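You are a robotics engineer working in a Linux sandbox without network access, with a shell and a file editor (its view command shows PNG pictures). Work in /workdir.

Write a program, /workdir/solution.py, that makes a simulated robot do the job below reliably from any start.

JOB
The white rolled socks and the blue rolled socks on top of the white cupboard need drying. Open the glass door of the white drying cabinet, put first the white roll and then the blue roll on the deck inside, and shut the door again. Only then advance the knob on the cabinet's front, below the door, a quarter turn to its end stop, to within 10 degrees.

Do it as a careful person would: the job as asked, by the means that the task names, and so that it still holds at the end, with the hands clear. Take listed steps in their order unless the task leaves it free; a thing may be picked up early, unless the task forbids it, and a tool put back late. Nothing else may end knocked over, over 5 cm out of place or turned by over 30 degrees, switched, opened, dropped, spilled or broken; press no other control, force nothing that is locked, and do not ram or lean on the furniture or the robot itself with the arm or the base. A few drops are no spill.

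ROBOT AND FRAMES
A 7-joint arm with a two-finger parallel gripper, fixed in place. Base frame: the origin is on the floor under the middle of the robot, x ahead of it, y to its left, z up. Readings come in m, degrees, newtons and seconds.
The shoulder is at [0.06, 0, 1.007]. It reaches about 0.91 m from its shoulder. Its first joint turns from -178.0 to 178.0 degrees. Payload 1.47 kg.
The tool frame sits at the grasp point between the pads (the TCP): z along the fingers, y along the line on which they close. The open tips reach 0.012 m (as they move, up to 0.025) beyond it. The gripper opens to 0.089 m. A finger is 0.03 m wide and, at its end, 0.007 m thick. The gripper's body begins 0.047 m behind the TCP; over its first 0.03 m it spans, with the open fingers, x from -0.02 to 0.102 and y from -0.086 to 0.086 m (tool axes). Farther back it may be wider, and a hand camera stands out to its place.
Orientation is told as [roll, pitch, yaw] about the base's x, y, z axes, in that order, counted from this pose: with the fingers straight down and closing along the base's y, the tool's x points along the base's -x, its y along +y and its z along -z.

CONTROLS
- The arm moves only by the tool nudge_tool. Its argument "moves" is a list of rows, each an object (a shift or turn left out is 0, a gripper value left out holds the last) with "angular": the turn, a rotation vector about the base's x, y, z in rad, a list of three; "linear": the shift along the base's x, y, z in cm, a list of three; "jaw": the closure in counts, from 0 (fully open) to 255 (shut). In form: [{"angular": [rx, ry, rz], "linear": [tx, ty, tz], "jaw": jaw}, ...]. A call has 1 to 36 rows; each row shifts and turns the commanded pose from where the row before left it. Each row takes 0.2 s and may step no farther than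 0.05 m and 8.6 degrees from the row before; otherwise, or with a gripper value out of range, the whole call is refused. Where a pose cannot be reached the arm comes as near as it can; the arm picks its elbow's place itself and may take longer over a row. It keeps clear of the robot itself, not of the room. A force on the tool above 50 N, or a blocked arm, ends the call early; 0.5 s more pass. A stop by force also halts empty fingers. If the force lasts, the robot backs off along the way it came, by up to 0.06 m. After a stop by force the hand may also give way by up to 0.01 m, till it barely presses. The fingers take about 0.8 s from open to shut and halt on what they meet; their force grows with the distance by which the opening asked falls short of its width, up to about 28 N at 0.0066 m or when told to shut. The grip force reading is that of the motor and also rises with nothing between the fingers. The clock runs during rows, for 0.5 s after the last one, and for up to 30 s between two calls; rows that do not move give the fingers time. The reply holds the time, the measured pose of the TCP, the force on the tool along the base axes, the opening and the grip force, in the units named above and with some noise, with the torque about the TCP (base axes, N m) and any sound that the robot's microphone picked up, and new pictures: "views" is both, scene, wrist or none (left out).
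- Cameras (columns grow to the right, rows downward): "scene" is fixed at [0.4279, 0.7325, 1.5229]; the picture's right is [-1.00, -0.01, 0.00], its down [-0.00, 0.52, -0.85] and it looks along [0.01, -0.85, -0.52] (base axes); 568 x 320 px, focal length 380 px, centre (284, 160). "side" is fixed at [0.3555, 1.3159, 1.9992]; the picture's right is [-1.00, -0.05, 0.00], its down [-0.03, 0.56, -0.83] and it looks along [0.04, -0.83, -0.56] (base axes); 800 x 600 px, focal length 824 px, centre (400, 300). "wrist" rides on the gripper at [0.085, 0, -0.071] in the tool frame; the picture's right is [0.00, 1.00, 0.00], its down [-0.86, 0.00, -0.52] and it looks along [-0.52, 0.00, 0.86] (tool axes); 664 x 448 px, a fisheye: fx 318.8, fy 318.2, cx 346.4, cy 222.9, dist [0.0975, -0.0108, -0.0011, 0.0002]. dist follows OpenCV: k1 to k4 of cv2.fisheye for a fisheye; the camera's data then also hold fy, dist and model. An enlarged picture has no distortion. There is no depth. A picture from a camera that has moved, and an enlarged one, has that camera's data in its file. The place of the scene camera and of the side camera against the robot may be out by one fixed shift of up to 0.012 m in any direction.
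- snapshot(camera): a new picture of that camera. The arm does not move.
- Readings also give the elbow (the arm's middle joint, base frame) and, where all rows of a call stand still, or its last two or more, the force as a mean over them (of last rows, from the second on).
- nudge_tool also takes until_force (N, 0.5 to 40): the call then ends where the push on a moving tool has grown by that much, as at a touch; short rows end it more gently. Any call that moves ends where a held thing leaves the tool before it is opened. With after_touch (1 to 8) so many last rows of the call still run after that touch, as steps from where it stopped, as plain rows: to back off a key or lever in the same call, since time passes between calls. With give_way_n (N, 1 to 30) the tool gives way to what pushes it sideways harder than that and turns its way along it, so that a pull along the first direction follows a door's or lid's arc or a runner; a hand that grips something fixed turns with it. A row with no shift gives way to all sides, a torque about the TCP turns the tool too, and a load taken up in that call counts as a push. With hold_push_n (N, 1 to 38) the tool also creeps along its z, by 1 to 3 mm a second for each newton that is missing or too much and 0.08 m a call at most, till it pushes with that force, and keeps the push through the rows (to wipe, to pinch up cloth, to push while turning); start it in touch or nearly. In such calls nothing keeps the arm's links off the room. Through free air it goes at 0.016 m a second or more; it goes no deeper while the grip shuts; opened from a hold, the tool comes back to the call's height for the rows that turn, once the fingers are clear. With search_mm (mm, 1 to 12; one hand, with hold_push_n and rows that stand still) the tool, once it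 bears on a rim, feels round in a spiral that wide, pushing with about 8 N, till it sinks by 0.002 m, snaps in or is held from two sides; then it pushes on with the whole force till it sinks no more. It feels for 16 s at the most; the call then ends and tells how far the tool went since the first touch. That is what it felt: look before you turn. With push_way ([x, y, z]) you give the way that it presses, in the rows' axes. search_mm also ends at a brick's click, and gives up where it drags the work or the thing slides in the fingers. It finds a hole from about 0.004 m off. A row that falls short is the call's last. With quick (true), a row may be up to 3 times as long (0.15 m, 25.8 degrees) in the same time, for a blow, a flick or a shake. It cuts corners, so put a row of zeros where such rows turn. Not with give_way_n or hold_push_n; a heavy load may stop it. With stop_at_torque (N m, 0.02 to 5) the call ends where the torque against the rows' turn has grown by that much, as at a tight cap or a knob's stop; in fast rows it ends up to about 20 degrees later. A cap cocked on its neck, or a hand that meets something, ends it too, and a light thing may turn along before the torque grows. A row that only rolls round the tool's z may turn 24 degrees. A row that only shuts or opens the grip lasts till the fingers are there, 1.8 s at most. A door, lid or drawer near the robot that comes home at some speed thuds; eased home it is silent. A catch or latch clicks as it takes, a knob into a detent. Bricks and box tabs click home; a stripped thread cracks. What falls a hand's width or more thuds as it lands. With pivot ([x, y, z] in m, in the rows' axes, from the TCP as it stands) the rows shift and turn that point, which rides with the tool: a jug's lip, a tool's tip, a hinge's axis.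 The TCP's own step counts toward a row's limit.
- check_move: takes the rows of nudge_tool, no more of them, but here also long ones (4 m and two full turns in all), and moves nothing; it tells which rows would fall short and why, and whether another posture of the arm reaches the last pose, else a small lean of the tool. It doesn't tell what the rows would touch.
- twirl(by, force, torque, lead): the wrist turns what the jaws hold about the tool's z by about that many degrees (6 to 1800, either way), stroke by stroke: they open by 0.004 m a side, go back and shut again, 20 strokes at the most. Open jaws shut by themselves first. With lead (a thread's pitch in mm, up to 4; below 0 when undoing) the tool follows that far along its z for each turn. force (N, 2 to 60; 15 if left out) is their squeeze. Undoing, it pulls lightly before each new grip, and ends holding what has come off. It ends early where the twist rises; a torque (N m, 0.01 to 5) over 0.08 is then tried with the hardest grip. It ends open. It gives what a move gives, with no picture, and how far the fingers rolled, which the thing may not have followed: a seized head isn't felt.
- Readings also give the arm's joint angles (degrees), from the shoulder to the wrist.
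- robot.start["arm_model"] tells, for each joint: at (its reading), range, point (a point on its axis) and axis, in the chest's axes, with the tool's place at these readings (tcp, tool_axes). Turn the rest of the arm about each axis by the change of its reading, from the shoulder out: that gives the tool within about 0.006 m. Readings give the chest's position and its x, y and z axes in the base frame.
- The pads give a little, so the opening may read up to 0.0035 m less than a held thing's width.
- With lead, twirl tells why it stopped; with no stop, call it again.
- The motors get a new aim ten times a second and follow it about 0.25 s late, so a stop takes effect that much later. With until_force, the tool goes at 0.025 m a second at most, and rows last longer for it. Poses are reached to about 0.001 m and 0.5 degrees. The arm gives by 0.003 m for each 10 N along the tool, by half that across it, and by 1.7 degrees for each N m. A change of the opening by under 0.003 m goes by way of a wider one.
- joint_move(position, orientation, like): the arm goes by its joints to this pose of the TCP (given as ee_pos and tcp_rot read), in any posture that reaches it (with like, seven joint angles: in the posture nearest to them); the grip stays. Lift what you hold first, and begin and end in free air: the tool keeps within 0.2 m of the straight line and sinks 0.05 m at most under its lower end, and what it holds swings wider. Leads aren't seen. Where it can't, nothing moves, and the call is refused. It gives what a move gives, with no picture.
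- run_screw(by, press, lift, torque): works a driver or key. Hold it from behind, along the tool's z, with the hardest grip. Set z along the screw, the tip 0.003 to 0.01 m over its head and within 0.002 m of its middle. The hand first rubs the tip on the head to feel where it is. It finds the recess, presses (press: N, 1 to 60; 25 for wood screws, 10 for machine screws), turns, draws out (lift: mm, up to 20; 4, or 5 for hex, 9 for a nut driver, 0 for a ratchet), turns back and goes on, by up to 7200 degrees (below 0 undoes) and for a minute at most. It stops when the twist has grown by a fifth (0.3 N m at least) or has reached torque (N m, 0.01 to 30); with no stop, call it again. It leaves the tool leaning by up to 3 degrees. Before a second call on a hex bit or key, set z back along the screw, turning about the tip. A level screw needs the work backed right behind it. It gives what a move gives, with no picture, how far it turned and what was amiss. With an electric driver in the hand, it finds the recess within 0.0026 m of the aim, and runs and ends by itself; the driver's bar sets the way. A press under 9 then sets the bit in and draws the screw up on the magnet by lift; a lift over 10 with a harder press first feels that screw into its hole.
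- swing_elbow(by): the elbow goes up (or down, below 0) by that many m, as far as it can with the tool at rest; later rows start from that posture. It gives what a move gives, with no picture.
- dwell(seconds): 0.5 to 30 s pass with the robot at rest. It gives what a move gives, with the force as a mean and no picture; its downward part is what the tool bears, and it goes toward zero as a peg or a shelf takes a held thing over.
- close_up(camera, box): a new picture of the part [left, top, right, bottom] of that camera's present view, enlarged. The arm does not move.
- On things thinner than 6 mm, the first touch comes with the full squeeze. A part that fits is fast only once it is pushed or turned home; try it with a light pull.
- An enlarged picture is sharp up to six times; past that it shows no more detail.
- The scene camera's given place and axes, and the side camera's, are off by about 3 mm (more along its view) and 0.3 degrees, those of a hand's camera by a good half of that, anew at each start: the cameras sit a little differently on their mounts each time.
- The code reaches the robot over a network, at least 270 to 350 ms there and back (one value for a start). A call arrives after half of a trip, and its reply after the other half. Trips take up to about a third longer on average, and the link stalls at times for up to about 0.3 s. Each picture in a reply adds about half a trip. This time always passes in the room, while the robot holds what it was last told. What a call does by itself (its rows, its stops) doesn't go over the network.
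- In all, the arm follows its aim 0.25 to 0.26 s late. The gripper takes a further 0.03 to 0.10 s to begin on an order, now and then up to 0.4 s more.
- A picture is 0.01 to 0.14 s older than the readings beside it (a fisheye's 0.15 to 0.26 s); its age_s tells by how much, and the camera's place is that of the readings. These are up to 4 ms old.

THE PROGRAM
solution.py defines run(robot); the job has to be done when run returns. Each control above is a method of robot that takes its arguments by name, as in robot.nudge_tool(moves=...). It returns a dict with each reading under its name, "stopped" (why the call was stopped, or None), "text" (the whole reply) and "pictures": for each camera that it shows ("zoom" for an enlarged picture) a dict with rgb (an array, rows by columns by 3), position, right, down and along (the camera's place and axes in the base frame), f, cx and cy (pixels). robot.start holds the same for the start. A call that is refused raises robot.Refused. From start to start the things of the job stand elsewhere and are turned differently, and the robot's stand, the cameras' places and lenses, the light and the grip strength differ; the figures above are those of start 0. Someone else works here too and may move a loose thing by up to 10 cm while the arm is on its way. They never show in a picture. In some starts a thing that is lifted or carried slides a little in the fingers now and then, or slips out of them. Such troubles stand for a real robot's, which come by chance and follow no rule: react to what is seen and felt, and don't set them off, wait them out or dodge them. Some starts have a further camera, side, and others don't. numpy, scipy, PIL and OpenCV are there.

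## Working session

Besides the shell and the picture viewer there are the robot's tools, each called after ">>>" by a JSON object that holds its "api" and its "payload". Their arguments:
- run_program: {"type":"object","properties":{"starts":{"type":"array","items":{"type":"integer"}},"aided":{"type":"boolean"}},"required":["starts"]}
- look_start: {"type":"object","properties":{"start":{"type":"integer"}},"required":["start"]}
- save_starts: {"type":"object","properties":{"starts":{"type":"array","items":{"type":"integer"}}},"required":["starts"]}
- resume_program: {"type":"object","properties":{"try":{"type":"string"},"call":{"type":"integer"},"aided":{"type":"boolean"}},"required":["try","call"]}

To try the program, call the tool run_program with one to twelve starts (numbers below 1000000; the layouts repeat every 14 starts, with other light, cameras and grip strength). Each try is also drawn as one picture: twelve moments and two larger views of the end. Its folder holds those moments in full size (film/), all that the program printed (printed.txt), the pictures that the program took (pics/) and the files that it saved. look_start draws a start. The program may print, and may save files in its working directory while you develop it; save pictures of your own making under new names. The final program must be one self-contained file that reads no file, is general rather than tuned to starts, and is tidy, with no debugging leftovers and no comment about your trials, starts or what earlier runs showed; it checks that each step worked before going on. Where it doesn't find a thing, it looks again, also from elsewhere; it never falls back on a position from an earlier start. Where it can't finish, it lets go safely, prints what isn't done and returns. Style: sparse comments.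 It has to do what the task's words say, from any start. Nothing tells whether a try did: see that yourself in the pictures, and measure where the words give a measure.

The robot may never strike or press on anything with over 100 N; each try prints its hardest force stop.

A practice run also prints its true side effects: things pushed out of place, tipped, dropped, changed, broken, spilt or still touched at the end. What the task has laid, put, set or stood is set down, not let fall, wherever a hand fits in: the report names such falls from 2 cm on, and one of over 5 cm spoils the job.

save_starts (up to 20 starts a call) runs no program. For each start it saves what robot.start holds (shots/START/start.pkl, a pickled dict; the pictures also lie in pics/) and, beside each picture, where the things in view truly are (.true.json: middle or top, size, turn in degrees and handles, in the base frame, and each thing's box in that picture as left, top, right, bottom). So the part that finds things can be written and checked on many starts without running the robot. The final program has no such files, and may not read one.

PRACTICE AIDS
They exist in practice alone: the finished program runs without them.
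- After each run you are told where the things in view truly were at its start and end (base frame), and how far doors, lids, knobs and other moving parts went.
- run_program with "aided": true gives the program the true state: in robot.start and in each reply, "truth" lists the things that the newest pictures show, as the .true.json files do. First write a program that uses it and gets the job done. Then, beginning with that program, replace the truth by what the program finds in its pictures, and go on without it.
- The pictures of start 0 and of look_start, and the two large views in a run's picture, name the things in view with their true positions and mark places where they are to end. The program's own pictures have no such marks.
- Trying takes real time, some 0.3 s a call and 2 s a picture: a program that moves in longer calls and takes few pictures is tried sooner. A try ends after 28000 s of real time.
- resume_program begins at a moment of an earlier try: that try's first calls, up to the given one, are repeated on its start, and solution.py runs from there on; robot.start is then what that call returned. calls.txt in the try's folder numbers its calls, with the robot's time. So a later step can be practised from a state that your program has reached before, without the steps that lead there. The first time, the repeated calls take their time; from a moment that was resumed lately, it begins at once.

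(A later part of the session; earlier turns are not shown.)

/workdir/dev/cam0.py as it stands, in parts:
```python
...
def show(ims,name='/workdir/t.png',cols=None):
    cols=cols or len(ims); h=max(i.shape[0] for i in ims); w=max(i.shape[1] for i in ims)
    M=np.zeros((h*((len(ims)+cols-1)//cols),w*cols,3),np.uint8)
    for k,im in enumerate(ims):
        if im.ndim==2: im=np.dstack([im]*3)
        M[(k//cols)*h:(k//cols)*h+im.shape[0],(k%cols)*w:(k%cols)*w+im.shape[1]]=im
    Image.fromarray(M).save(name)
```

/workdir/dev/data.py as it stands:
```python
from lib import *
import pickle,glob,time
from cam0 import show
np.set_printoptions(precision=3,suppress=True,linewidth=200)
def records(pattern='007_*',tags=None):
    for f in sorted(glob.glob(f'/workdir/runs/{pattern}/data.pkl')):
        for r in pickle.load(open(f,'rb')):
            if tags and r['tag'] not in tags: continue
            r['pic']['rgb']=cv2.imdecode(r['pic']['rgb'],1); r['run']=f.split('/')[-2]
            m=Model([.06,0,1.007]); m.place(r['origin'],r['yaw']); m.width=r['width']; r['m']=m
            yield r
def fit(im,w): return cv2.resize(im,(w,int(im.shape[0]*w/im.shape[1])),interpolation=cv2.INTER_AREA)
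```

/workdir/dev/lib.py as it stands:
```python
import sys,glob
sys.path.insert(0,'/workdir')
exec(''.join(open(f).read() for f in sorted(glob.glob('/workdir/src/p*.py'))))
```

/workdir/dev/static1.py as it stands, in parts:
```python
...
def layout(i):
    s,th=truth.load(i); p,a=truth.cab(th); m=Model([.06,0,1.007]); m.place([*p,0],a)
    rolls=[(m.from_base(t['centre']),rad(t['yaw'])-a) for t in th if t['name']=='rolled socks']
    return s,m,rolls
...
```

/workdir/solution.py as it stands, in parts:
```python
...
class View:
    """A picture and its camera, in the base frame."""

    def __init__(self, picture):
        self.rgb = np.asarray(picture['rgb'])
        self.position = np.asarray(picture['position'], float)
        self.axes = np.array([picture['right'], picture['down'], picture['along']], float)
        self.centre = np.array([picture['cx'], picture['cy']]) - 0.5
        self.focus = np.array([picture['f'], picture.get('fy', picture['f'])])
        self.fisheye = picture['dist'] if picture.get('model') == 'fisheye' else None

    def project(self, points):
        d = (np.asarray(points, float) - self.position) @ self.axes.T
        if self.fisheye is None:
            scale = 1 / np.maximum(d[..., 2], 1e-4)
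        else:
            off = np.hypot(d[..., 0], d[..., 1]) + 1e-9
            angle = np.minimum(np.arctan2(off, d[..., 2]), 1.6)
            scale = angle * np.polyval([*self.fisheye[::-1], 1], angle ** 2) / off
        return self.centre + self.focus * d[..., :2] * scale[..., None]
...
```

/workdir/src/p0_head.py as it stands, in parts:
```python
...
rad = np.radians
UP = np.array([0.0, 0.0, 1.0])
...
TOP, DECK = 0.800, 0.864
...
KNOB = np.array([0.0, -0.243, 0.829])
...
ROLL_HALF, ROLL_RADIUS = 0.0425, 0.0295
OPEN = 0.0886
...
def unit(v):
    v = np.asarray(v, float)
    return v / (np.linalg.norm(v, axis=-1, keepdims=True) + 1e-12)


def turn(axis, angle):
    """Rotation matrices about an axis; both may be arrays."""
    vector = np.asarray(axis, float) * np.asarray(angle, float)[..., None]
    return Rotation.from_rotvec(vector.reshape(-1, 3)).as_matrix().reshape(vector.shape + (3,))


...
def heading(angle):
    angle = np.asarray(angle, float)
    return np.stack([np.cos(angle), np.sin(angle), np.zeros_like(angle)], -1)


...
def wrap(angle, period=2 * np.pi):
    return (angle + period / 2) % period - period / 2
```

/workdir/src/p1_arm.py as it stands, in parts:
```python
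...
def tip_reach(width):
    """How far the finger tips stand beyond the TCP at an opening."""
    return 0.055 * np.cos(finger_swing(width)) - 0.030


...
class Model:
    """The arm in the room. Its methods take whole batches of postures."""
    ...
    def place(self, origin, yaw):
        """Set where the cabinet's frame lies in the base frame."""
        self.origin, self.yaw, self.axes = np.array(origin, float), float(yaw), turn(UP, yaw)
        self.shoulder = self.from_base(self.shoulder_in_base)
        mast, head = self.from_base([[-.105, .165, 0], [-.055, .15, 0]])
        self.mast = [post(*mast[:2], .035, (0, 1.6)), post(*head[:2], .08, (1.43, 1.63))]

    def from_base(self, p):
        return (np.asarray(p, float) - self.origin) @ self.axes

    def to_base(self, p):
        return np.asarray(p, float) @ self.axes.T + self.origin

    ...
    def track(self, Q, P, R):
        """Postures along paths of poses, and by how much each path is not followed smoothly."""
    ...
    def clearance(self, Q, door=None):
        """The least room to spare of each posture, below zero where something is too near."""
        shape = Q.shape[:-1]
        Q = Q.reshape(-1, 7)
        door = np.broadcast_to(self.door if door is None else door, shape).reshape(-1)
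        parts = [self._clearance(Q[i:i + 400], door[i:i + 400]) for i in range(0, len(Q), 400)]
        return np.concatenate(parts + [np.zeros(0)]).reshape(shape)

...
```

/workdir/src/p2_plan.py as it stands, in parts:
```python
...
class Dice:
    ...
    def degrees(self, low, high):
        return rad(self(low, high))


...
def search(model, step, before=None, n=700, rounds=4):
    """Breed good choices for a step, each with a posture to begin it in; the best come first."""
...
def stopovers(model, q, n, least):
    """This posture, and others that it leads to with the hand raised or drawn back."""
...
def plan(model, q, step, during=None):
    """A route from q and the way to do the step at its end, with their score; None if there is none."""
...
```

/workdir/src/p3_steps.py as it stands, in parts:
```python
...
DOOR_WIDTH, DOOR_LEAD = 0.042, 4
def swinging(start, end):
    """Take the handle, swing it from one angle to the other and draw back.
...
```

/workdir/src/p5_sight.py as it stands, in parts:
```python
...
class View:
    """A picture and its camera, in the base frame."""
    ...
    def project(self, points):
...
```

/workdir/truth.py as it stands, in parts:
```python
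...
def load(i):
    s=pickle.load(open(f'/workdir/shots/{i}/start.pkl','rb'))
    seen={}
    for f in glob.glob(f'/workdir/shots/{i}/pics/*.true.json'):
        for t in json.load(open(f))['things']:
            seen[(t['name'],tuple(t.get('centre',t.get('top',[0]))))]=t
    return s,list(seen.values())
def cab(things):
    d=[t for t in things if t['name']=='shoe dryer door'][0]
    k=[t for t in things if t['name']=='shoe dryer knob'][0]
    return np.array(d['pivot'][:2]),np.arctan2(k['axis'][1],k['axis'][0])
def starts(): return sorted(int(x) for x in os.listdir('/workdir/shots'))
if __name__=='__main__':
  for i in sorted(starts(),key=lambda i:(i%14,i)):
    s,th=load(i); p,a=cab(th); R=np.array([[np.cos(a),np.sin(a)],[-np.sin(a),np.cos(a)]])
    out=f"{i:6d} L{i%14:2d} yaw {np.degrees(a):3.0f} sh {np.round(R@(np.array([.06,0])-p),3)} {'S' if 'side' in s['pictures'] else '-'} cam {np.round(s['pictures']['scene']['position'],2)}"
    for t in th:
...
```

View /workdir/t.png

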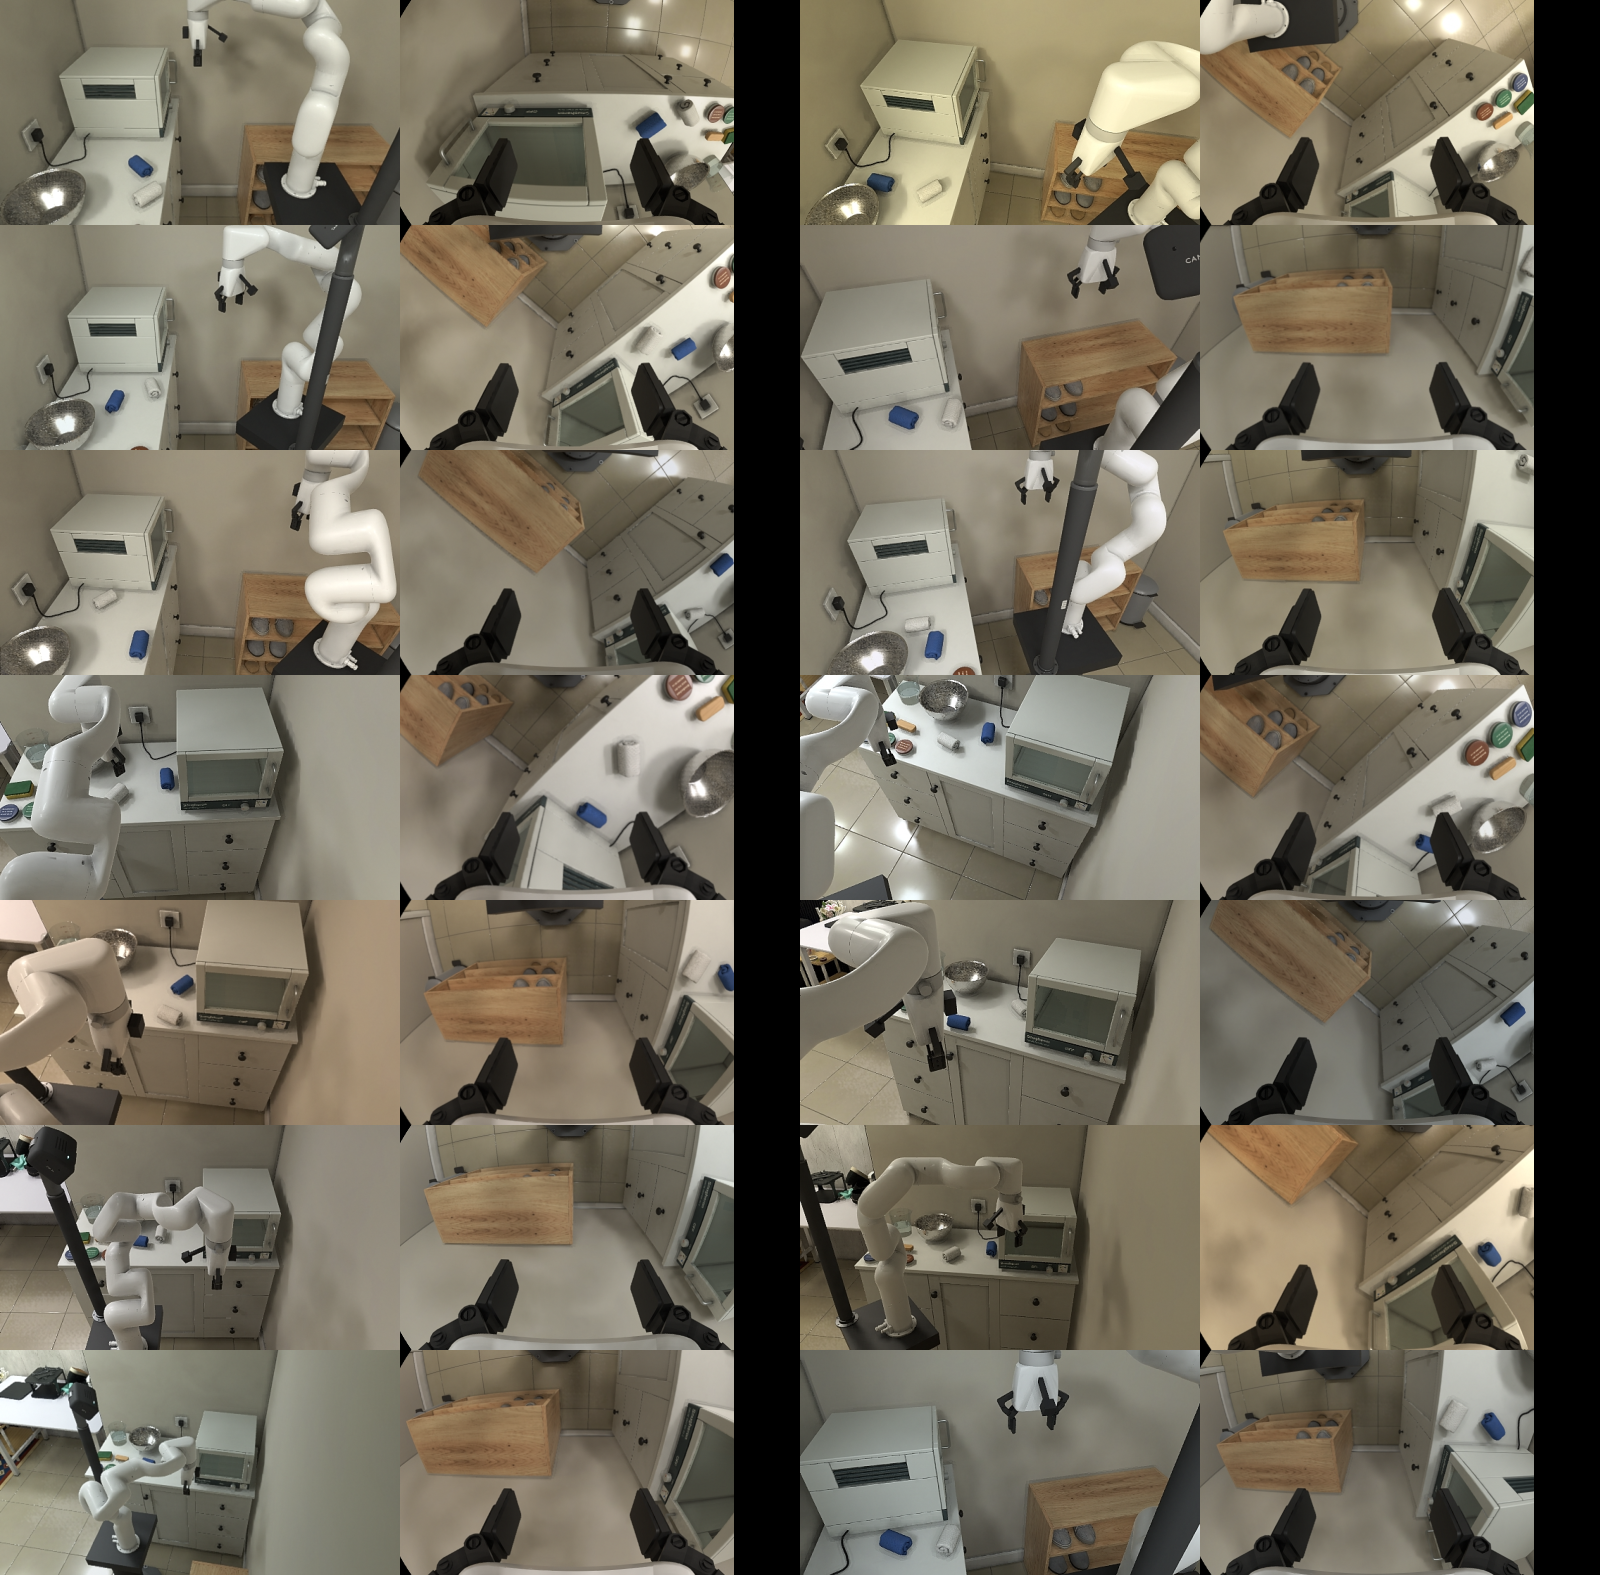

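```bash
cd /workdir/dev; cat > avg1.py <<'EOF'
from data import *
import truth
def rect(v,m,o,ex,ey,xs,ys):
    P=np.array(o)+xs[None,:,None]*np.array(ex)+ys[:,None,None]*np.array(ey)
    uv=v.project(m.to_base(P)).astype(np.float32)
    return cv2.remap(v.rgb,uv[...,0],uv[...,1],cv2.INTER_LINEAR).astype(float)
def grid(im,xs,ys,g=.02):
    im=np.clip(im*1.3,0,255).astype(np.uint8).copy()
    for t in np.arange(-2,2,g):
        i=(t-xs[0])/(xs[1]-xs[0]); j=(t-ys[0])/(ys[1]-ys[0])
        if 0<=i<len(xs)-1: i=int(round(i)); im[::8,i]=(255,255,0); cv2.putText(im,f'{t*100:.0f}',(i+1,10),0,.35,(255,0,255),1)
        if 0<=j<len(ys)-1: j=int(round(j)); im[j,::8]=(255,255,0); cv2.putText(im,f'{t*100:.0f}',(0,j-1),0,.35,(255,0,255),1)
    return im
if __name__=='__main__':
    xs=np.arange(.03,-.37,-.0005); ys=np.arange(1.12,.78,-.0005)
    A=np.mean([rect(View(r['pic']),r['m'],[0,0,0],[0,1,0],UP,xs,ys) for r in records(tags=['front'])],0)
    xs2=np.arange(.4,-.04,-.00055); B=[]
    for i in truth.starts():
        s,th=truth.load(i); p,a=truth.cab(th); m=Model([.06,0,1.007]); m.place([*p,0],a)
        for k in ('scene','side'):
            if k in s['pictures'] and m.from_base(s['pictures'][k]['position'])[1]>.5: B.append(rect(View(s['pictures'][k]),m,[0,0,0],[1,0,0],UP,xs2,ys))
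    print(len(B)); show([grid(A,xs,ys),grid(np.median(B,0),xs2,ys)])
    g=np.log(A.mean(2)+5)
    def edges(prof,c):
        d=np.gradient(ndimage.gaussian_filter1d(prof,1)); k=[i for i in range(2,len(d)-2) if abs(d[i])>.012 and abs(d[i])==abs(d[i-2:i+3]).max()]
        return [(round(c[i],4),round(d[i],3)) for i in k]
    I=lambda c,a,b:(c>min(a,b))&(c<max(a,b))
    print('down',edges(g[:,I(xs,-.09,-.14)].mean(1),ys)); print('gauge down',edges(g[:,I(xs,-.318,-.323)].mean(1),ys))
    print('across panel',edges(g[I(ys,.817,.822)].mean(0),xs)); print('across window',edges(g[I(ys,.9,.92)].mean(0),xs))
EOF
python avg1.py | sed 's/np.float64//g'
```

```text
49
down [((1.076), (0.25)), ((1.069), (-0.039)), ((1.0665), (-0.015)), ((1.063), (0.028)), ((1.0615), (-0.02)), ((1.058), (0.032)), ((1.053), (0.015)), ((1.0485), (0.013)), ((1.022), (-0.012)), ((1.007), (0.019)), ((0.9025), (0.056)), ((0.8975), (0.017)), ((0.8875), (-0.023)), ((0.8645), (-0.175)), ((0.8605), (0.075)), ((0.849), (0.017)), ((0.839), (-0.016)), ((0.815), (0.067)), ((0.806), (0.015)), ((0.799), (0.016))]
gauge down [((1.085), (0.448)), ((1.0785), (0.177)), ((1.074), (0.074)), ((1.067), (0.027)), ((1.0575), (-0.013)), ((1.0515), (-0.028)), ((1.045), (0.015)), ((1.041), (-0.014)), ((1.034), (0.025)), ((0.9285), (-0.021)), ((0.9225), (0.02)), ((0.913), (0.016)), ((0.865), (-0.157)), ((0.859), (0.147)), ((0.8535), (-0.017)), ((0.8495), (0.037)), ((0.844), (-0.032)), ((0.84), (0.031)), ((0.8145), (-0.03)), ((0.7995), (0.015))]
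across panel [((0.0025), (-0.016)), ((-0.003), (-0.127)), ((-0.0365), (-0.018)), ((-0.1955), (0.013)), ((-0.2255), (-0.017)), ((-0.23), (0.146)), ((-0.238), (0.013)), ((-0.267), (-0.12)), ((-0.2835), (0.118)), ((-0.305), (-0.015)), ((-0.308), (0.016)), ((-0.31), (0.014)), ((-0.3275), (-0.097)), ((-0.3375), (0.055)), ((-0.3635), (-0.029))]
across window [((-0.003), (-0.045)), ((-0.029), (-0.033)), ((-0.0325), (-0.039)), ((-0.281), (0.037)), ((-0.286), (0.019)), ((-0.293), (-0.019)), ((-0.339), (-0.012))]
```

View /workdir/t.png

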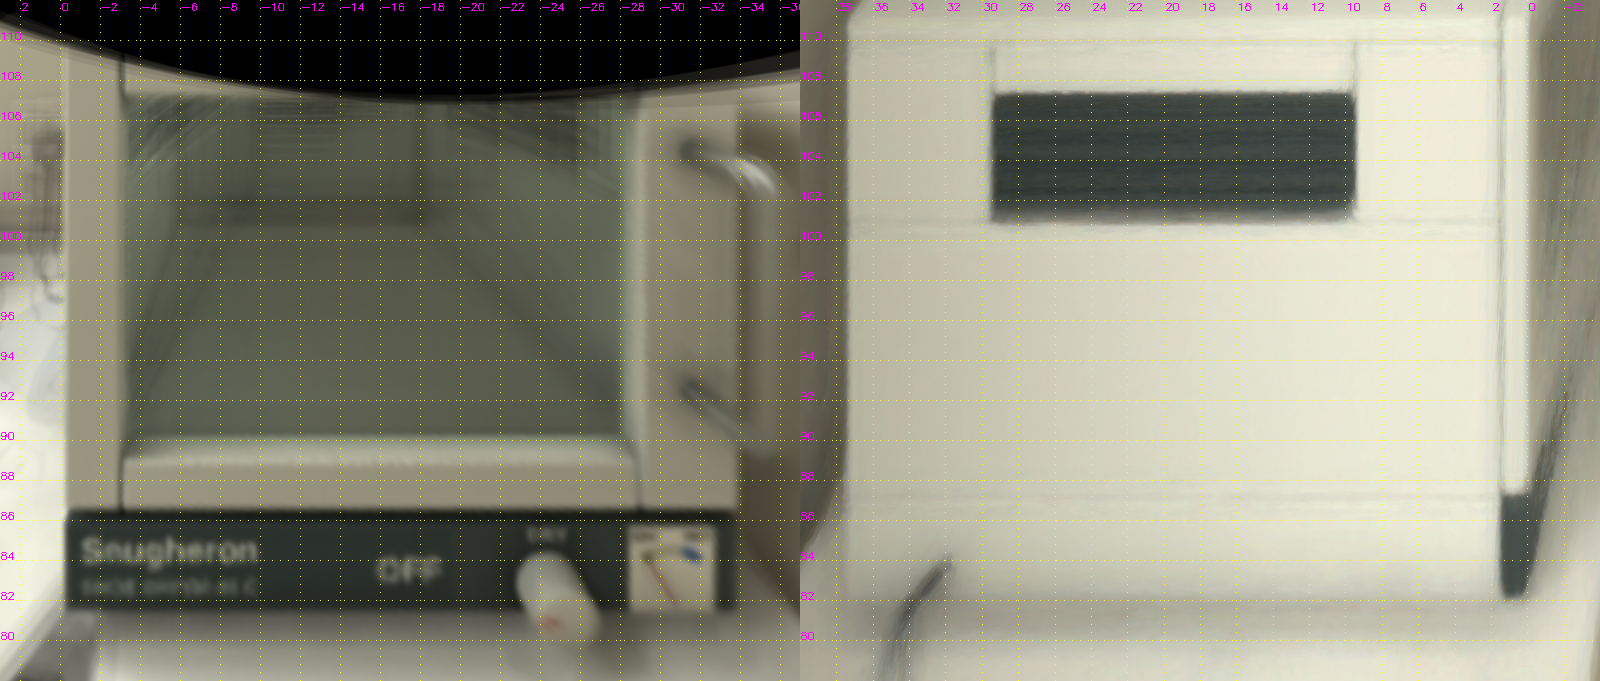

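```bash
cd /workdir; cat > src/p5_sight.py <<'EOF'

# ---------------------------------------------------------------- pictures

def blur(image, sigma):
    return cv2.GaussianBlur(image, (0, 0), sigma)


class View:
    """A picture and its camera, in the base frame."""

    def __init__(self, picture, hand=None):
        self.rgb = np.asarray(picture['rgb'], np.float32)
        self.light = np.log(self.rgb.mean(2) + 12)
        self.position = np.asarray(picture['position'], np.float32)
        self.axes = np.array([picture['right'], picture['down'], picture['along']], np.float32)
        self.centre = np.array([picture['cx'], picture['cy']], np.float32) - 0.5
        self.focus = np.array([picture['f'], picture.get('fy', picture['f'])], np.float32)
        self.fisheye = np.float32([*picture['dist'][::-1], 1]) if picture.get('model') == 'fisheye' else None
        clear = np.ones(self.light.shape, np.uint8)
        if self.fisheye is not None:
            rows, columns = np.indices(clear.shape)
            clear[np.hypot(columns - self.centre[0], rows - self.centre[1]) > 1.13 * self.focus[0]] = 0
        for part in hand if hand is not None else ():
            cv2.fillConvexPoly(clear, self.outline(part).round().astype(np.int32), 0)
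        self.clear = clear > 0

    def project(self, points):
        d = (np.asarray(points, np.float32) - self.position) @ self.axes.T
        if self.fisheye is None:
            scale = 1 / np.maximum(d[..., 2], 0.005)
        else:
            off = np.hypot(d[..., 0], d[..., 1]) + 1e-9
            angle = np.minimum(np.arctan2(off, d[..., 2]), 1.6)
            scale = angle * np.polyval(self.fisheye, angle * angle) / off
        return self.centre + self.focus * d[..., :2] * scale[..., None]

    def outline(self, points):
        return cv2.convexHull(self.project(points))[:, 0]

    def sample(self, image, points, outside=0.0):
        """Values of an image at a two-dimensional array of points."""
        return cv2.remap(image, self.project(points), None, cv2.INTER_LINEAR, borderValue=outside)

    def pixels_per_m(self, point):
        return self.focus[0] / np.linalg.norm(point - self.position)


def hand_parts(p, R, width):
    """Convex pieces that cover what the hand camera sees of the hand."""
    pad, tip = width / 2, tip_reach(width)
    parts = [list(itertools.product((-.02, .024), (-.06, .06), (-.045, -.08)))]
    for s in (-1, 1):
        finger = list(itertools.product((-.018, .018), (s * (pad - .003), s * (pad + .012)), (tip + .003, tip - .05)))
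        knuckle = list(itertools.product((-.02, .02), (s * pad, s * (pad + .024)), (tip - .038, tip - .07)))
        root = list(itertools.product((-.02, .02), (s * .015, s * .075), (-.05, -.08)))
        parts += [finger, knuckle + root]
    return [p + np.array(part) @ R.T for part in parts]


def edges(*rows):
    """Points on edges, the way to their dark side and the way that their face looks."""
    marks = [(p, dark, face) for a, b, n, dark, face in rows for p in np.linspace(a, b, n)]
    return np.array(marks, np.float32).swapaxes(0, 1)


FRONT, SIDE, DOWN, LEFT, RIGHT, IN = (-1, 0, 0), (0, 1, 0), (0, 0, -1), (0, 1, 0), (0, -1, 0), (1, 0, 0)
CABINET_EDGES = edges(
    ((0, -.025, .8645), (0, -.26, .8645), 8, DOWN, FRONT), ((0, -.025, .815), (0, -.2, .815), 6, UP, FRONT),
    ((0, -.03, .92), (0, -.03, 1.05), 4, RIGHT, FRONT), ((.005, -.287, .92), (.005, -.287, 1.05), 4, LEFT, FRONT),
    ((0, -.06, 1.073), (0, -.26, 1.073), 4, DOWN, FRONT), ((.012, -.06, .889), (.012, -.26, .889), 4, UP, FRONT),
    ((.12, 0, 1.067), (.275, 0, 1.067), 5, DOWN, SIDE), ((.12, 0, 1.004), (.275, 0, 1.004), 5, UP, SIDE),
    ((.098, 0, 1.02), (.098, 0, 1.05), 3, IN, SIDE), ((.297, 0, 1.02), (.297, 0, 1.05), 3, FRONT, SIDE),
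    ((-.044, .05, TOP), (-.044, .6, TOP), 7, FRONT, UP), ((.416, .05, TOP), (.416, .25, TOP), 3, IN, UP),
    ((.376, 0, .9), (.376, 0, 1.08), 3, IN, SIDE), ((.376, -.03, 1.102), (.376, -.31, 1.102), 3, IN, UP),
    ((.04, -.34, 1.102), (.34, -.34, 1.102), 3, RIGHT, UP))
PANEL_EDGES = edges(
    ((0, -.012, .8645), (0, -.33, .8645), 40, DOWN, FRONT), ((0, -.012, .815), (0, -.2, .815), 20, UP, FRONT),
    ((0, -.2835, .82), (0, -.2835, .854), 14, LEFT, FRONT), ((0, -.3275, .82), (0, -.3275, .854), 14, RIGHT, FRONT),
    ((0, -.288, .859), (0, -.323, .859), 8, UP, FRONT), ((0, -.03, .91), (0, -.03, 1.06), 24, RIGHT, FRONT))


def edge_score(view, marks, poses, span, most=0.6):
    """How well edges match the picture, for a batch of poses (x, y, z, yaw) of their frame."""
    image = np.where(view.clear, blur(view.light, 0.7), np.float32(np.nan))
    points, dark, face = marks

    def score(poses):
        poses = np.asarray(poses, np.float32)
        axes = turn(UP, -poses[:, 3]).astype(np.float32)
        at, across = points @ axes + poses[:, None, :3], np.float32(span) * dark @ axes
        contrast = view.sample(image, at - across, np.nan) - view.sample(image, at + across, np.nan)
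        facing = ((face @ axes) * unit(view.position - at)).sum(-1)
        return (np.clip(np.nan_to_num(contrast), -most, most) * np.clip(5 * facing, 0, 1)).sum(1)
    return score if poses is None else np.concatenate([score(poses[i:i + 8000]) for i in range(0, len(poses), 8000)])


def climb(score, start, steps, rounds=12):
    """Improve a guess by trying all steps round it, with smaller ones where none helps."""
    moves = np.array(list(itertools.product(*[(0, -s, s) if s else (0,) for s in steps])))
    best = np.array(start, float)
    for _ in range(rounds):
        values = score(best + moves)
        best = best + moves[values.argmax()]
        if not values.argmax():
            moves = moves / 2
    return best, values.max()


def cabinet_guesses(views, shoulder):
    """Poses of the cabinet's frame that fit the pictures, the best first, with their scores."""
    ahead, left, yaw = np.mgrid[.24:.96:.02, -.7:.3:.02, -np.pi:np.pi:rad(5)].reshape(3, -1)
    poses = np.c_[shoulder[:2] + ahead[:, None] * heading(yaw)[:, :2] + left[:, None] * heading(yaw + np.pi / 2)[:, :2],
                  np.zeros(len(yaw)), yaw]
    scores = sum(edge_score(v, CABINET_EDGES, poses, 0.02) for v in views)
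    guesses = []
    for _ in range(12):
        pose = poses[scores.argmax()]
        scores[(np.linalg.norm(poses - pose, axis=1) < 0.1)] = -99
        for span in (0.016, 0.009):
            fits = [edge_score(v, CABINET_EDGES, None, span) for v in views]
            pose, value = climb(lambda p: sum(f(p) for f in fits), pose, (span / 2, span / 2, 0, 2 * span))
        guesses.append((value, pose))
    return sorted(guesses, key=lambda g: -g[0])
EOF
cd dev; cat > coarse1.py <<'EOF'
from data import *
import truth,sys
def start_views(s,names):
    R=Rotation.from_euler('xyz',s['tcp_rot'],degrees=True).as_matrix()*[-1,1,-1]
    hand=hand_parts(np.array(s['ee_pos']),R,OPEN)
    return [View(s['pictures'][k],hand if k=='wrist' else None) for k in names if k in s['pictures']]
if __name__=='__main__':
  for i in truth.starts()[int(sys.argv[1])::2]:
    s,th=truth.load(i); p,a=truth.cab(th); t0=time.time()
    g=cabinet_guesses(start_views(s,['scene','wrist']),np.array([.06,0,1]))
    other=[v for v,q in g if np.linalg.norm(q[:2]-g[0][1][:2])>.06]
    v,q=g[0]; print(i,round(v,1),np.round(other[:1],1),((q[:2]-p)*1000).round(),round(np.degrees(wrap(q[3]-a)),1),round(time.time()-t0,1),flush=True)
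EOF
export OMP_NUM_THREADS=1 OPENBLAS_NUM_THREADS=1
(timeout 560 python coarse1.py 0 > /tmp/a.txt 2>&1 &) ; timeout 560 python coarse1.py 1 > /tmp/b.txt 2>&1; sleep 8; paste /tmp/a.txt /tmp/b.txt
```

```text
0 36.8 [21.] [2. 5.] -0.8 3.0	1 40.8 [21.7] [1. 4.] -0.2 3.1
2 34.8 [14.7] [ 14. -16.] -0.2 3.3	3 39.3 [15.1] [5. 1.] -0.7 2.9
4 24.1 [13.] [7. 4.] -0.2 3.3	5 35.8 [19.9] [-1.  3.] -0.6 2.9
6 28.2 [13.1] [16. -7.] 0.3 3.3	7 30.0 [12.2] [4. 6.] -1.2 2.9
8 29.7 [14.6] [-2. -9.] 0.2 3.2	9 30.8 [15.9] [3. 2.] -0.7 2.8
10 26.7 [13.7] [8. 2.] -0.6 3.1	11 31.1 [14.] [-1. -2.] -0.6 2.8
12 23.0 [16.2] [7. 9.] 0.0 3.2	13 32.5 [22.6] [4. 2.] -0.2 2.8
14 37.4 [20.2] [ 8. -9.] -0.2 3.1	15 33.6 [18.7] [ 8. -3.] 0.0 3.0
16 38.3 [19.3] [16. -9.] 0.2 3.0	17 33.6 [16.9] [-4.  8.] -0.7 2.9
18 24.7 [13.7] [-1.  7.] -0.3 2.9	19 34.2 [19.9] [-1.  1.] 0.1 2.9
20 29.2 [21.2] [-4.  2.] 0.0 2.8	21 19.3 [17.4] [ 3. 10.] -0.3 2.8
22 40.3 [22.] [-0. -7.] -0.2 3.0	23 26.1 [11.] [10. -7.] -0.5 2.8
24 30.2 [19.5] [2. 0.] 0.1 3.0	25 32.7 [18.9] [ 8. 20.] -0.3 3.0
26 32.3 [26.8] [4. 3.] -0.4 3.2	27 38.6 [20.3] [7. 3.] 0.2 3.0
29 37.6 [13.] [ 1. -3.] -0.2 3.0	43 35.7 [17.] [11. -6.] -0.3 3.1
1001 30.7 [18.9] [-4.  2.] -0.1 3.1	50001 13.4 [13.3] [ 2. 21.] -1.7 2.9
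123456 26.2 [12.8] [ 2. -0.] -1.6 3.0	999999 29.4 [21.6] [-3. -1.] 0.2 2.9
```

```bash
cd /workdir/dev; cat > fine1.py <<'EOF'
from data import *
def view_of(r):
    m=r['m']; p,R=r['pose']; return View(r['pic'],hand_parts(m.to_base(p),m.axes@R,r['width']))
if __name__=='__main__':
  rng=np.random.default_rng(0)
  for free in (0,1):
    E=[]
    for r in records(tags=['front']):
        v=view_of(r); m=r['m']; pose=np.r_[m.origin,m.yaw]+rng.uniform(-1,1,4)*[.02,.02,0,.04]
        for span in (.02,.01): pose,val=climb(edge_score(v,CABINET_EDGES,None,span),pose,(span/2,span/2,0,2*span))
        c=val
        for span in (.005,.0025,.0012): pose,val=climb(edge_score(v,PANEL_EDGES,None,span,1.0),pose,(span/2,span/2,span/2*free,2*span),20)
        e=Model([0,0,1]); e.place(pose[:3],pose[3]); err=lambda p: m.from_base(e.to_base(p))-p
        E.append(np.r_[err(KNOB)*1000,err(np.array([0,0,.9]))[:2]*1000,np.degrees(pose[3]-m.yaw)]); print(r['run'],round(c,1),round(val,1),E[-1].round(1))
    print('mean',np.mean(E,0).round(2),'sd',np.std(E,0).round(2))
  im=v.rgb.copy(); im[~v.clear]*=[.3,1.5,.3]; show([np.clip(im,0,255).astype(np.uint8)])
EOF
timeout 300 python fine1.py
```

```text
007_start0 17.1 64.9 [ 1.1 -0.8  0.   0.9 -0.8  0.1]
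007_start1 15.4 60.0 [ 0.1  0.6 -0.   0.   0.6  0. ]
007_start10 16.1 59.1 [-1.3  0.4  0.   1.6  0.4 -0.7]
007_start11 16.4 59.5 [ 1.4 -2.1  0.   1.6 -2.1 -0.1]
007_start12 15.2 48.5 [0.4 0.6 0.  0.  0.6 0.1]
007_start2 17.2 55.4 [ 0.1  0.5  0.  -0.2  0.5  0.1]
007_start3 16.6 59.6 [ 1.3 -2.5  0.   3.  -2.5 -0.4]
007_start4 14.3 46.2 [-1.2  1.6  0.  -1.9  1.6  0.2]
007_start5 17.5 54.7 [ 3.   0.3  0.   3.8  0.3 -0.2]
007_start6 15.2 59.5 [-1.6  1.1  0.  -1.3  1.1 -0.1]
007_start7 14.7 59.4 [-0.1 -0.5  0.  -1.  -0.5  0.2]
007_start9 15.2 60.7 [ 1.6 -2.7  0.   1.9 -2.7 -0.1]
mean [ 0.39 -0.28 -0.    0.71 -0.29 -0.08] sd [1.31 1.39 0.   1.66 1.39 0.24]
007_start0 16.3 65.1 [ 1.2 -0.8 -0.1  1.  -0.8  0.1]
007_start1 15.5 61.7 [-1.   1.1  1.2 -1.1  1.1  0. ]
007_start10 16.1 60.6 [-2.1  0.8  1.2  0.2  0.7 -0.5]
007_start11 16.4 64.7 [-0.3 -1.5  2.3 -0.6 -1.5  0.1]
007_start12 15.4 49.6 [ 3.8 -2.  -3.6  3.5 -2.   0.1]
007_start2 17.2 58.2 [-1.8  1.7  2.4 -2.1  1.7  0.1]
007_start3 14.4 51.4 [-20.7  15.3  21.8 -19.1  15.3  -0.4]
007_start4 14.3 48.3 [ 3.3 -2.3 -5.6  3.1 -2.3  0. ]
007_start5 17.5 56.5 [ 5.4 -1.5 -2.3  6.2 -1.5 -0.2]
007_start6 14.5 60.5 [ 3.1 -2.7 -4.4  3.6 -2.7 -0.1]
007_start7 14.7 60.7 [ 1.7 -2.7 -1.9  0.9 -2.7  0.2]
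007_start9 15.1 62.7 [-3.6  1.6  5.5 -3.7  1.6  0. ]
mean [-0.92  0.58  1.37 -0.68  0.58 -0.06] sd [6.52 4.7  6.9  6.15 4.7  0.21]
```

View /workdir/t.png

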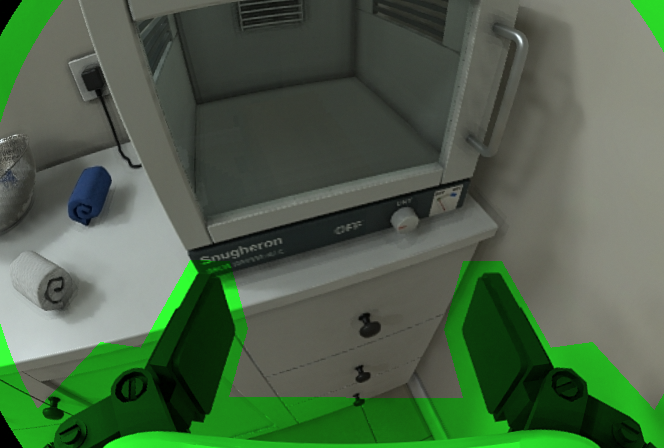

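```bash
cd /workdir; python - <<'EOF'
s=open('src/p5_sight.py').read()
s=s.replace("(-.02, .024), (-.06, .06), (-.045, -.08)","(-.02, .022), (-.06, .06), (-.056, -.08)")
s+='''

def likeness(view, colour, place):
    """For each pixel, from -1 to 1, how much it looks like the roll; 0 where nothing is seen."""
    mm = view.pixels_per_m(place) / 1000
    smooth = blur(view.rgb, max(0.4 * mm, 0.6)) + 10
    blueness = (smooth[..., 2] - smooth[..., 0]) / (smooth[..., 2] + smooth[..., 0])
    if colour == 'blue':
        return np.clip((blueness - 0.27) / 0.12, -1, 1) * view.clear

    # White knit differs from white paint by its fine pattern, which runs two ways at once.
    fine = max(0.45 * mm, 0.6)
    detail = blur(view.light, fine) - blur(view.light, 2.2 * fine)
    gx, gy = (cv2.Sobel(detail, -1, *way) * fine / 8 for way in ((1, 0), (0, 1)))
    xx, xy, yy = (blur(product, max(1.2 * mm, 1.5)) for product in (gx * gx, gx * gy, gy * gy))
    knit = np.sqrt(np.maximum((xx + yy) / 2 - np.hypot((xx - yy) / 2, xy), 1e-10))
    grain = np.percentile(knit[view.clear], 30)
    tint = smooth / smooth.mean(2, keepdims=True)
    plain = np.linalg.norm(tint - np.median(tint[view.clear], 0), axis=2) < 0.2
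    bright = view.light > np.median(view.light[view.clear]) - 1.3
    level = max(2.6 * grain, min(0.0022 * mm, 0.004))
    return np.where(plain & bright, np.clip(2 * np.log(knit / level), -1, 1), -1).astype(np.float32) * view.clear


def roll_shape(length=ROLL_HALF, width=ROLL_RADIUS, height=ROLL_RADIUS):
    around = np.arange(20) * np.pi / 10
    return np.array([(x * length, k * width * np.cos(a), k * height * np.sin(a))
                     for x, k in ((-1, .85), (-.9, 1), (.9, 1), (1, .85)) for a in around])
'''
open('src/p5_sight.py','w').write(s)
EOF
cd dev; cat > shape1.py <<'EOF'
from fine1 import *
def inside(v,e,pts):
    mask=np.zeros(e.shape,np.uint8); cv2.fillConvexPoly(mask,(v.outline(pts)*16).round().astype(np.int32),1,shift=4)
    return cv2.mean(e,mask)[0]*cv2.countNonZero(mask)
ims=[]; E={'white':[],'blue':[]}
for r in records(tags=['prezoom','rollzoom']):
    v=view_of(r); m=r['m']
    k=np.argmin([np.linalg.norm(v.project(m.to_base(c))-332) for c,y in r['rolls']]); c,y=r['rolls'][k]
    col='blue' if v.sample(likeness(v,'blue',m.to_base(c)),m.to_base(c)[None,None])[0,0]>0 else 'white'
    e=likeness(v,col,m.to_base(c))
    def pts(p): return m.to_base(c+[0,0,p[5]-.03]+(roll_shape(p[3],p[4],p[5])+[p[0],p[1],0])@turn(UP,y+p[2]).T)
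    f=lambda p: -inside(v,e,pts(p*.001))
    x0=np.array([0,0,0,42,27,27.]); res=minimize(f,x0,method='Nelder-Mead',options=dict(initial_simplex=np.r_[x0[None],x0+np.diag([3,3,60,3,3,3])],maxfev=500))
    p=res.x; E[col].append(np.r_[p,r['tag']=='prezoom']); 
    im=v.rgb.astype(np.uint8).copy(); im[(e>0)&~ndimage.binary_erosion(e>0,iterations=2)]=(255,0,0); cv2.polylines(im,[v.outline(pts(p*.001)).astype(np.int32)],True,(0,255,0),2); ims.append(fit(im,200))
for k,a in E.items():
    a=np.array(a)
    for t in (0,1): b=a[a[:,6]==t,:6]; print(k,t,len(b),np.median(b,0).round(1),b.std(0).round(1))
show(ims,cols=8)
EOF
timeout 500 python shape1.py
```

```text
white 0 12 [-0.3 -4.5 -1.5 44.9 29.  27.5] [2.2 1.4 7.7 1.3 1.3 3.1]
white 1 11 [ 0.3 -5.  -3.5 45.4 28.4 28. ] [1.3 1.4 9.5 0.9 0.4 1.6]
blue 0 12 [ 0.5 -4.4  0.6 41.1 26.9 28.9] [1.2 1.2 5.7 2.6 1.  2.2]
blue 1 11 [ 0.9 -3.4  2.2 41.6 27.1 26.8] [2.3 1.3 5.3 1.3 0.6 2.7]
```

View /workdir/t.png

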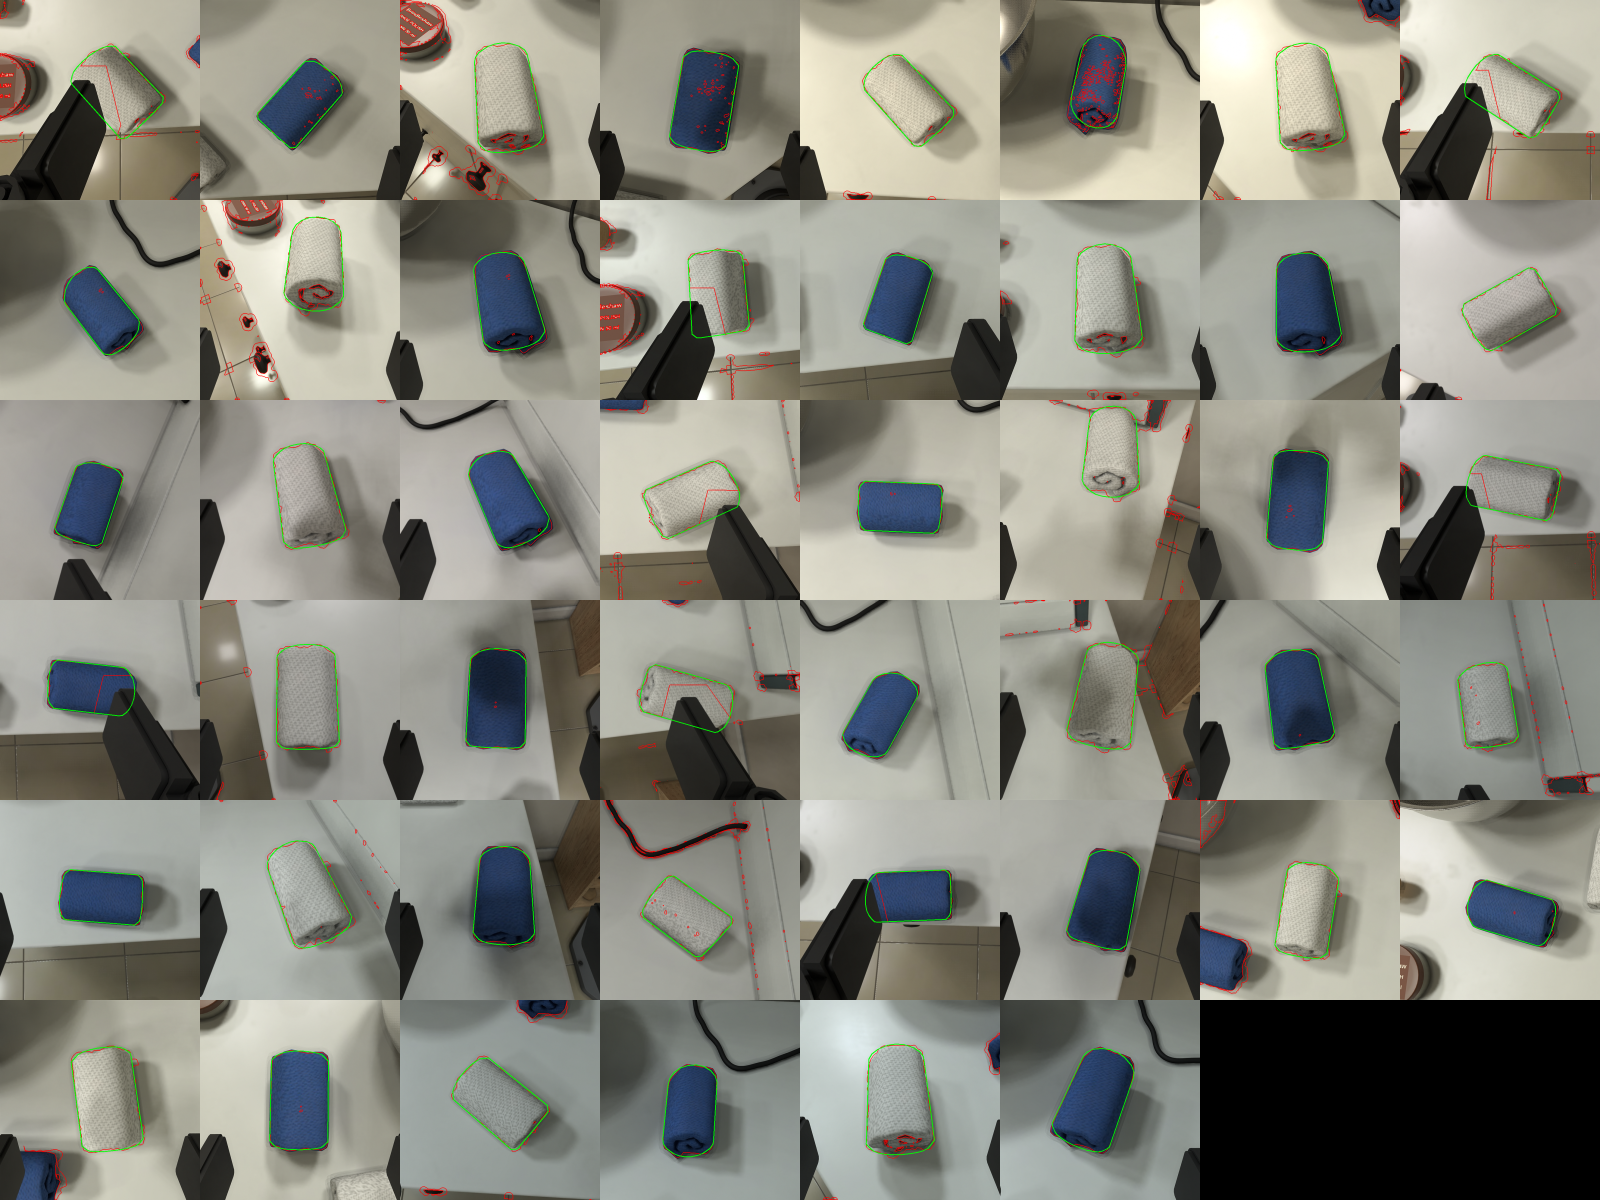

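```bash
cd /workdir/dev; cat > route1.py <<'EOF'
from why import *
import sys
def end_of(m,q,b):
    v,P,R,w=b; q1=m.track(q[None],P[None],R[None])[0][0,-1]; return m.track(q1[None],w.P,w.R)[0][0,-1]
D=rad(106); M=rad(60)
for L in map(int,sys.argv[1:]):
    s,m,rolls=layout(L); m.rolls=dict(enumerate(rolls)); q=rad(s['joint angles']); m.width=DOOR_WIDTH
    for rep in range(2):
      for (a,b,c) in ((0,M,D),(D,M,0)):
        m.door=a; r=plan(m,rad(s['joint angles']) if a==0 else rad([np.degrees(m.yaw)+10,-20,0,100,0,70,0]),swinging(a,b))
        if r is None: print('first failed'); continue
        q=end_of(m,rad(s['joint angles']) if a==0 else rad([np.degrees(m.yaw)+10,-20,0,100,0,70,0]),r); m.door=b
        res=[plan(m,q,swinging(b,c)) for k in range(3)]
        print('L',L,round(np.degrees(a)),np.degrees(q).round(),round(m.clearance(q[None])[0],3),len(stopovers(m,q,120,.004)),[x and round(x[0]*1000) for x in res],np.degrees(search(m,swinging(b,c))[1][:1]).round(),flush=True)
EOF
export OMP_NUM_THREADS=1 OPENBLAS_NUM_THREADS=1
(timeout 560 python route1.py 0 2 11 > /tmp/a.txt 2>&1 &) ; timeout 560 python route1.py 5 7 12 > /tmp/b.txt 2>&1; sleep 8; cat /tmp/a.txt /tmp/b.txt
```

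```text
L 0 0 [-83. -61.  34. 158.  30.  39.   0.] 0.011 76 [None, None, None] [[  13.  -63.  -37.  145.  -61.   76. -117.]]
L 0 106 [  18.  -58.  -41.  135.  -53.   81. -125.] 0.018 120 [1, 1, 2] [[ 18. -47. -27. 161.  94. -59. -78.]]
L 0 0 [-86. -66.  36. 162.  47.  38. -21.] 0.022 102 [-4, -3, None] [[  42.  -78.  -42.  134.  -70.  105. -113.]]
L 0 106 [  19.  -62.  -41.  137.  -56.   81. -127.] 0.017 118 [2, 3, 0] [[  5. -65. -32. 156. -69.  68.  71.]]
L 2 0 [ 53. -32. -10. 152. 112. -56. -76.] 0.025 112 [8, 8, 8] [[  77.  -68.  -39.  137.  -59.   92. -116.]]
L 2 106 [  65.  -59.  -37.  138.  -51.   82. -121.] 0.018 120 [1, 3, 4] [[ 42. -60. -20. 158. -59.  62.  73.]]
L 2 0 [ 58. -37. -14. 155. 109. -57. -77.] 0.025 112 [9, 8, 9] [[  55.  -55.  -33.  141.  -47.   75. -125.]]
L 2 106 [  65.  -58.  -36.  138.  -51.   82. -118.] 0.017 119 [2, 1, 2] [[ 39. -67. -25. 161. -58.  57.  57.]]
L 11 0 [-45. -24.  14. 142. 126. -32. -98.] 0.025 77 [3, 9, 7] [[  12.  -49.  -46.  131.  -51.   72. -131.]]
L 11 106 [  17.  -54.  -47.  131.  -55.   76. -130.] 0.017 119 [3, 4, 5] [[-85. -51.  33. 160.  49.  24. -29.]]
L 11 0 [ -51.  -26.   17.  142.  130.  -28. -105.] 0.025 71 [2, -2, 8] [[   7.  -47.  -44.  132.  -47.   67. -138.]]
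L 5 0 [-88. -65.  39. 158.  39.  40.  -5.] 0.021 104 [None, None, -4] [[  22.  -62.  -42.  135.  -57.   85. -122.]]
L 5 106 [  18.  -58.  -41.  134.  -53.   82. -125.] 0.018 116 [1, 2, -2] [[-89. -68.  38. 161.  51.  41. -23.]]
L 5 0 [-92. -65.  32. 160.  57.  46. -42.] 0.021 100 [-2, -3, -1] [[  31.  -74.  -40.  142.  -71.   94. -109.]]
L 5 106 [  19.  -61.  -42.  135.  -54.   82. -128.] 0.018 121 [0, 2, 2] [[  7. -70. -34. 158. -74.  69.  71.]]
L 7 0 [ 23. -44.  -8. 159.  23.  24. -38.] 0.022 115 [6, 6, 6] [[  95.  -62.  -49.  132.  -55.   76. -146.]]
L 7 106 [ 119.  -86.  -45.  129.  -74.  103. -136.] 0.017 120 [3, 5, 4] [[  6. -43.   7. 157.  45.  31. -56.]]
L 7 0 [ 24. -44. -10. 158.  22.  25. -40.] 0.022 119 [5, 6, 6] [[  86.  -51.  -46.  132.  -47.   69. -148.]]
L 7 106 [ 110.  -75.  -48.  128.  -66.   93. -140.] 0.018 117 [5, 3, 3] [[ 10. -45.   7. 158.  34.  26. -39.]]
L 12 0 [  17.  -76.  -73.  163.   43.   -6. -111.] 0.025 30 [0, 2, 6] [[ 62. -51. -63. 109. 124. -65.  21.]]
L 12 106 [  64.  -83.  -50.  120.  -74.   99. -150.] 0.017 119 [7, 7, 7] [[ -70.  -18.    2.  158.  106.   67. -141.]]
L 12 0 [  18.  -76.  -70.  162.   53.   -8. -119.] 0.027 36 [3, 4, 1] [[ 71. -53. -65. 102. 121. -75.  22.]]
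L 12 106 [  68.  -86.  -48.  119.  -77.  104. -147.] 0.017 116 [7, 7, 7] [[ -70.  -23.    6.  159.  108.   60. -137.]]
```

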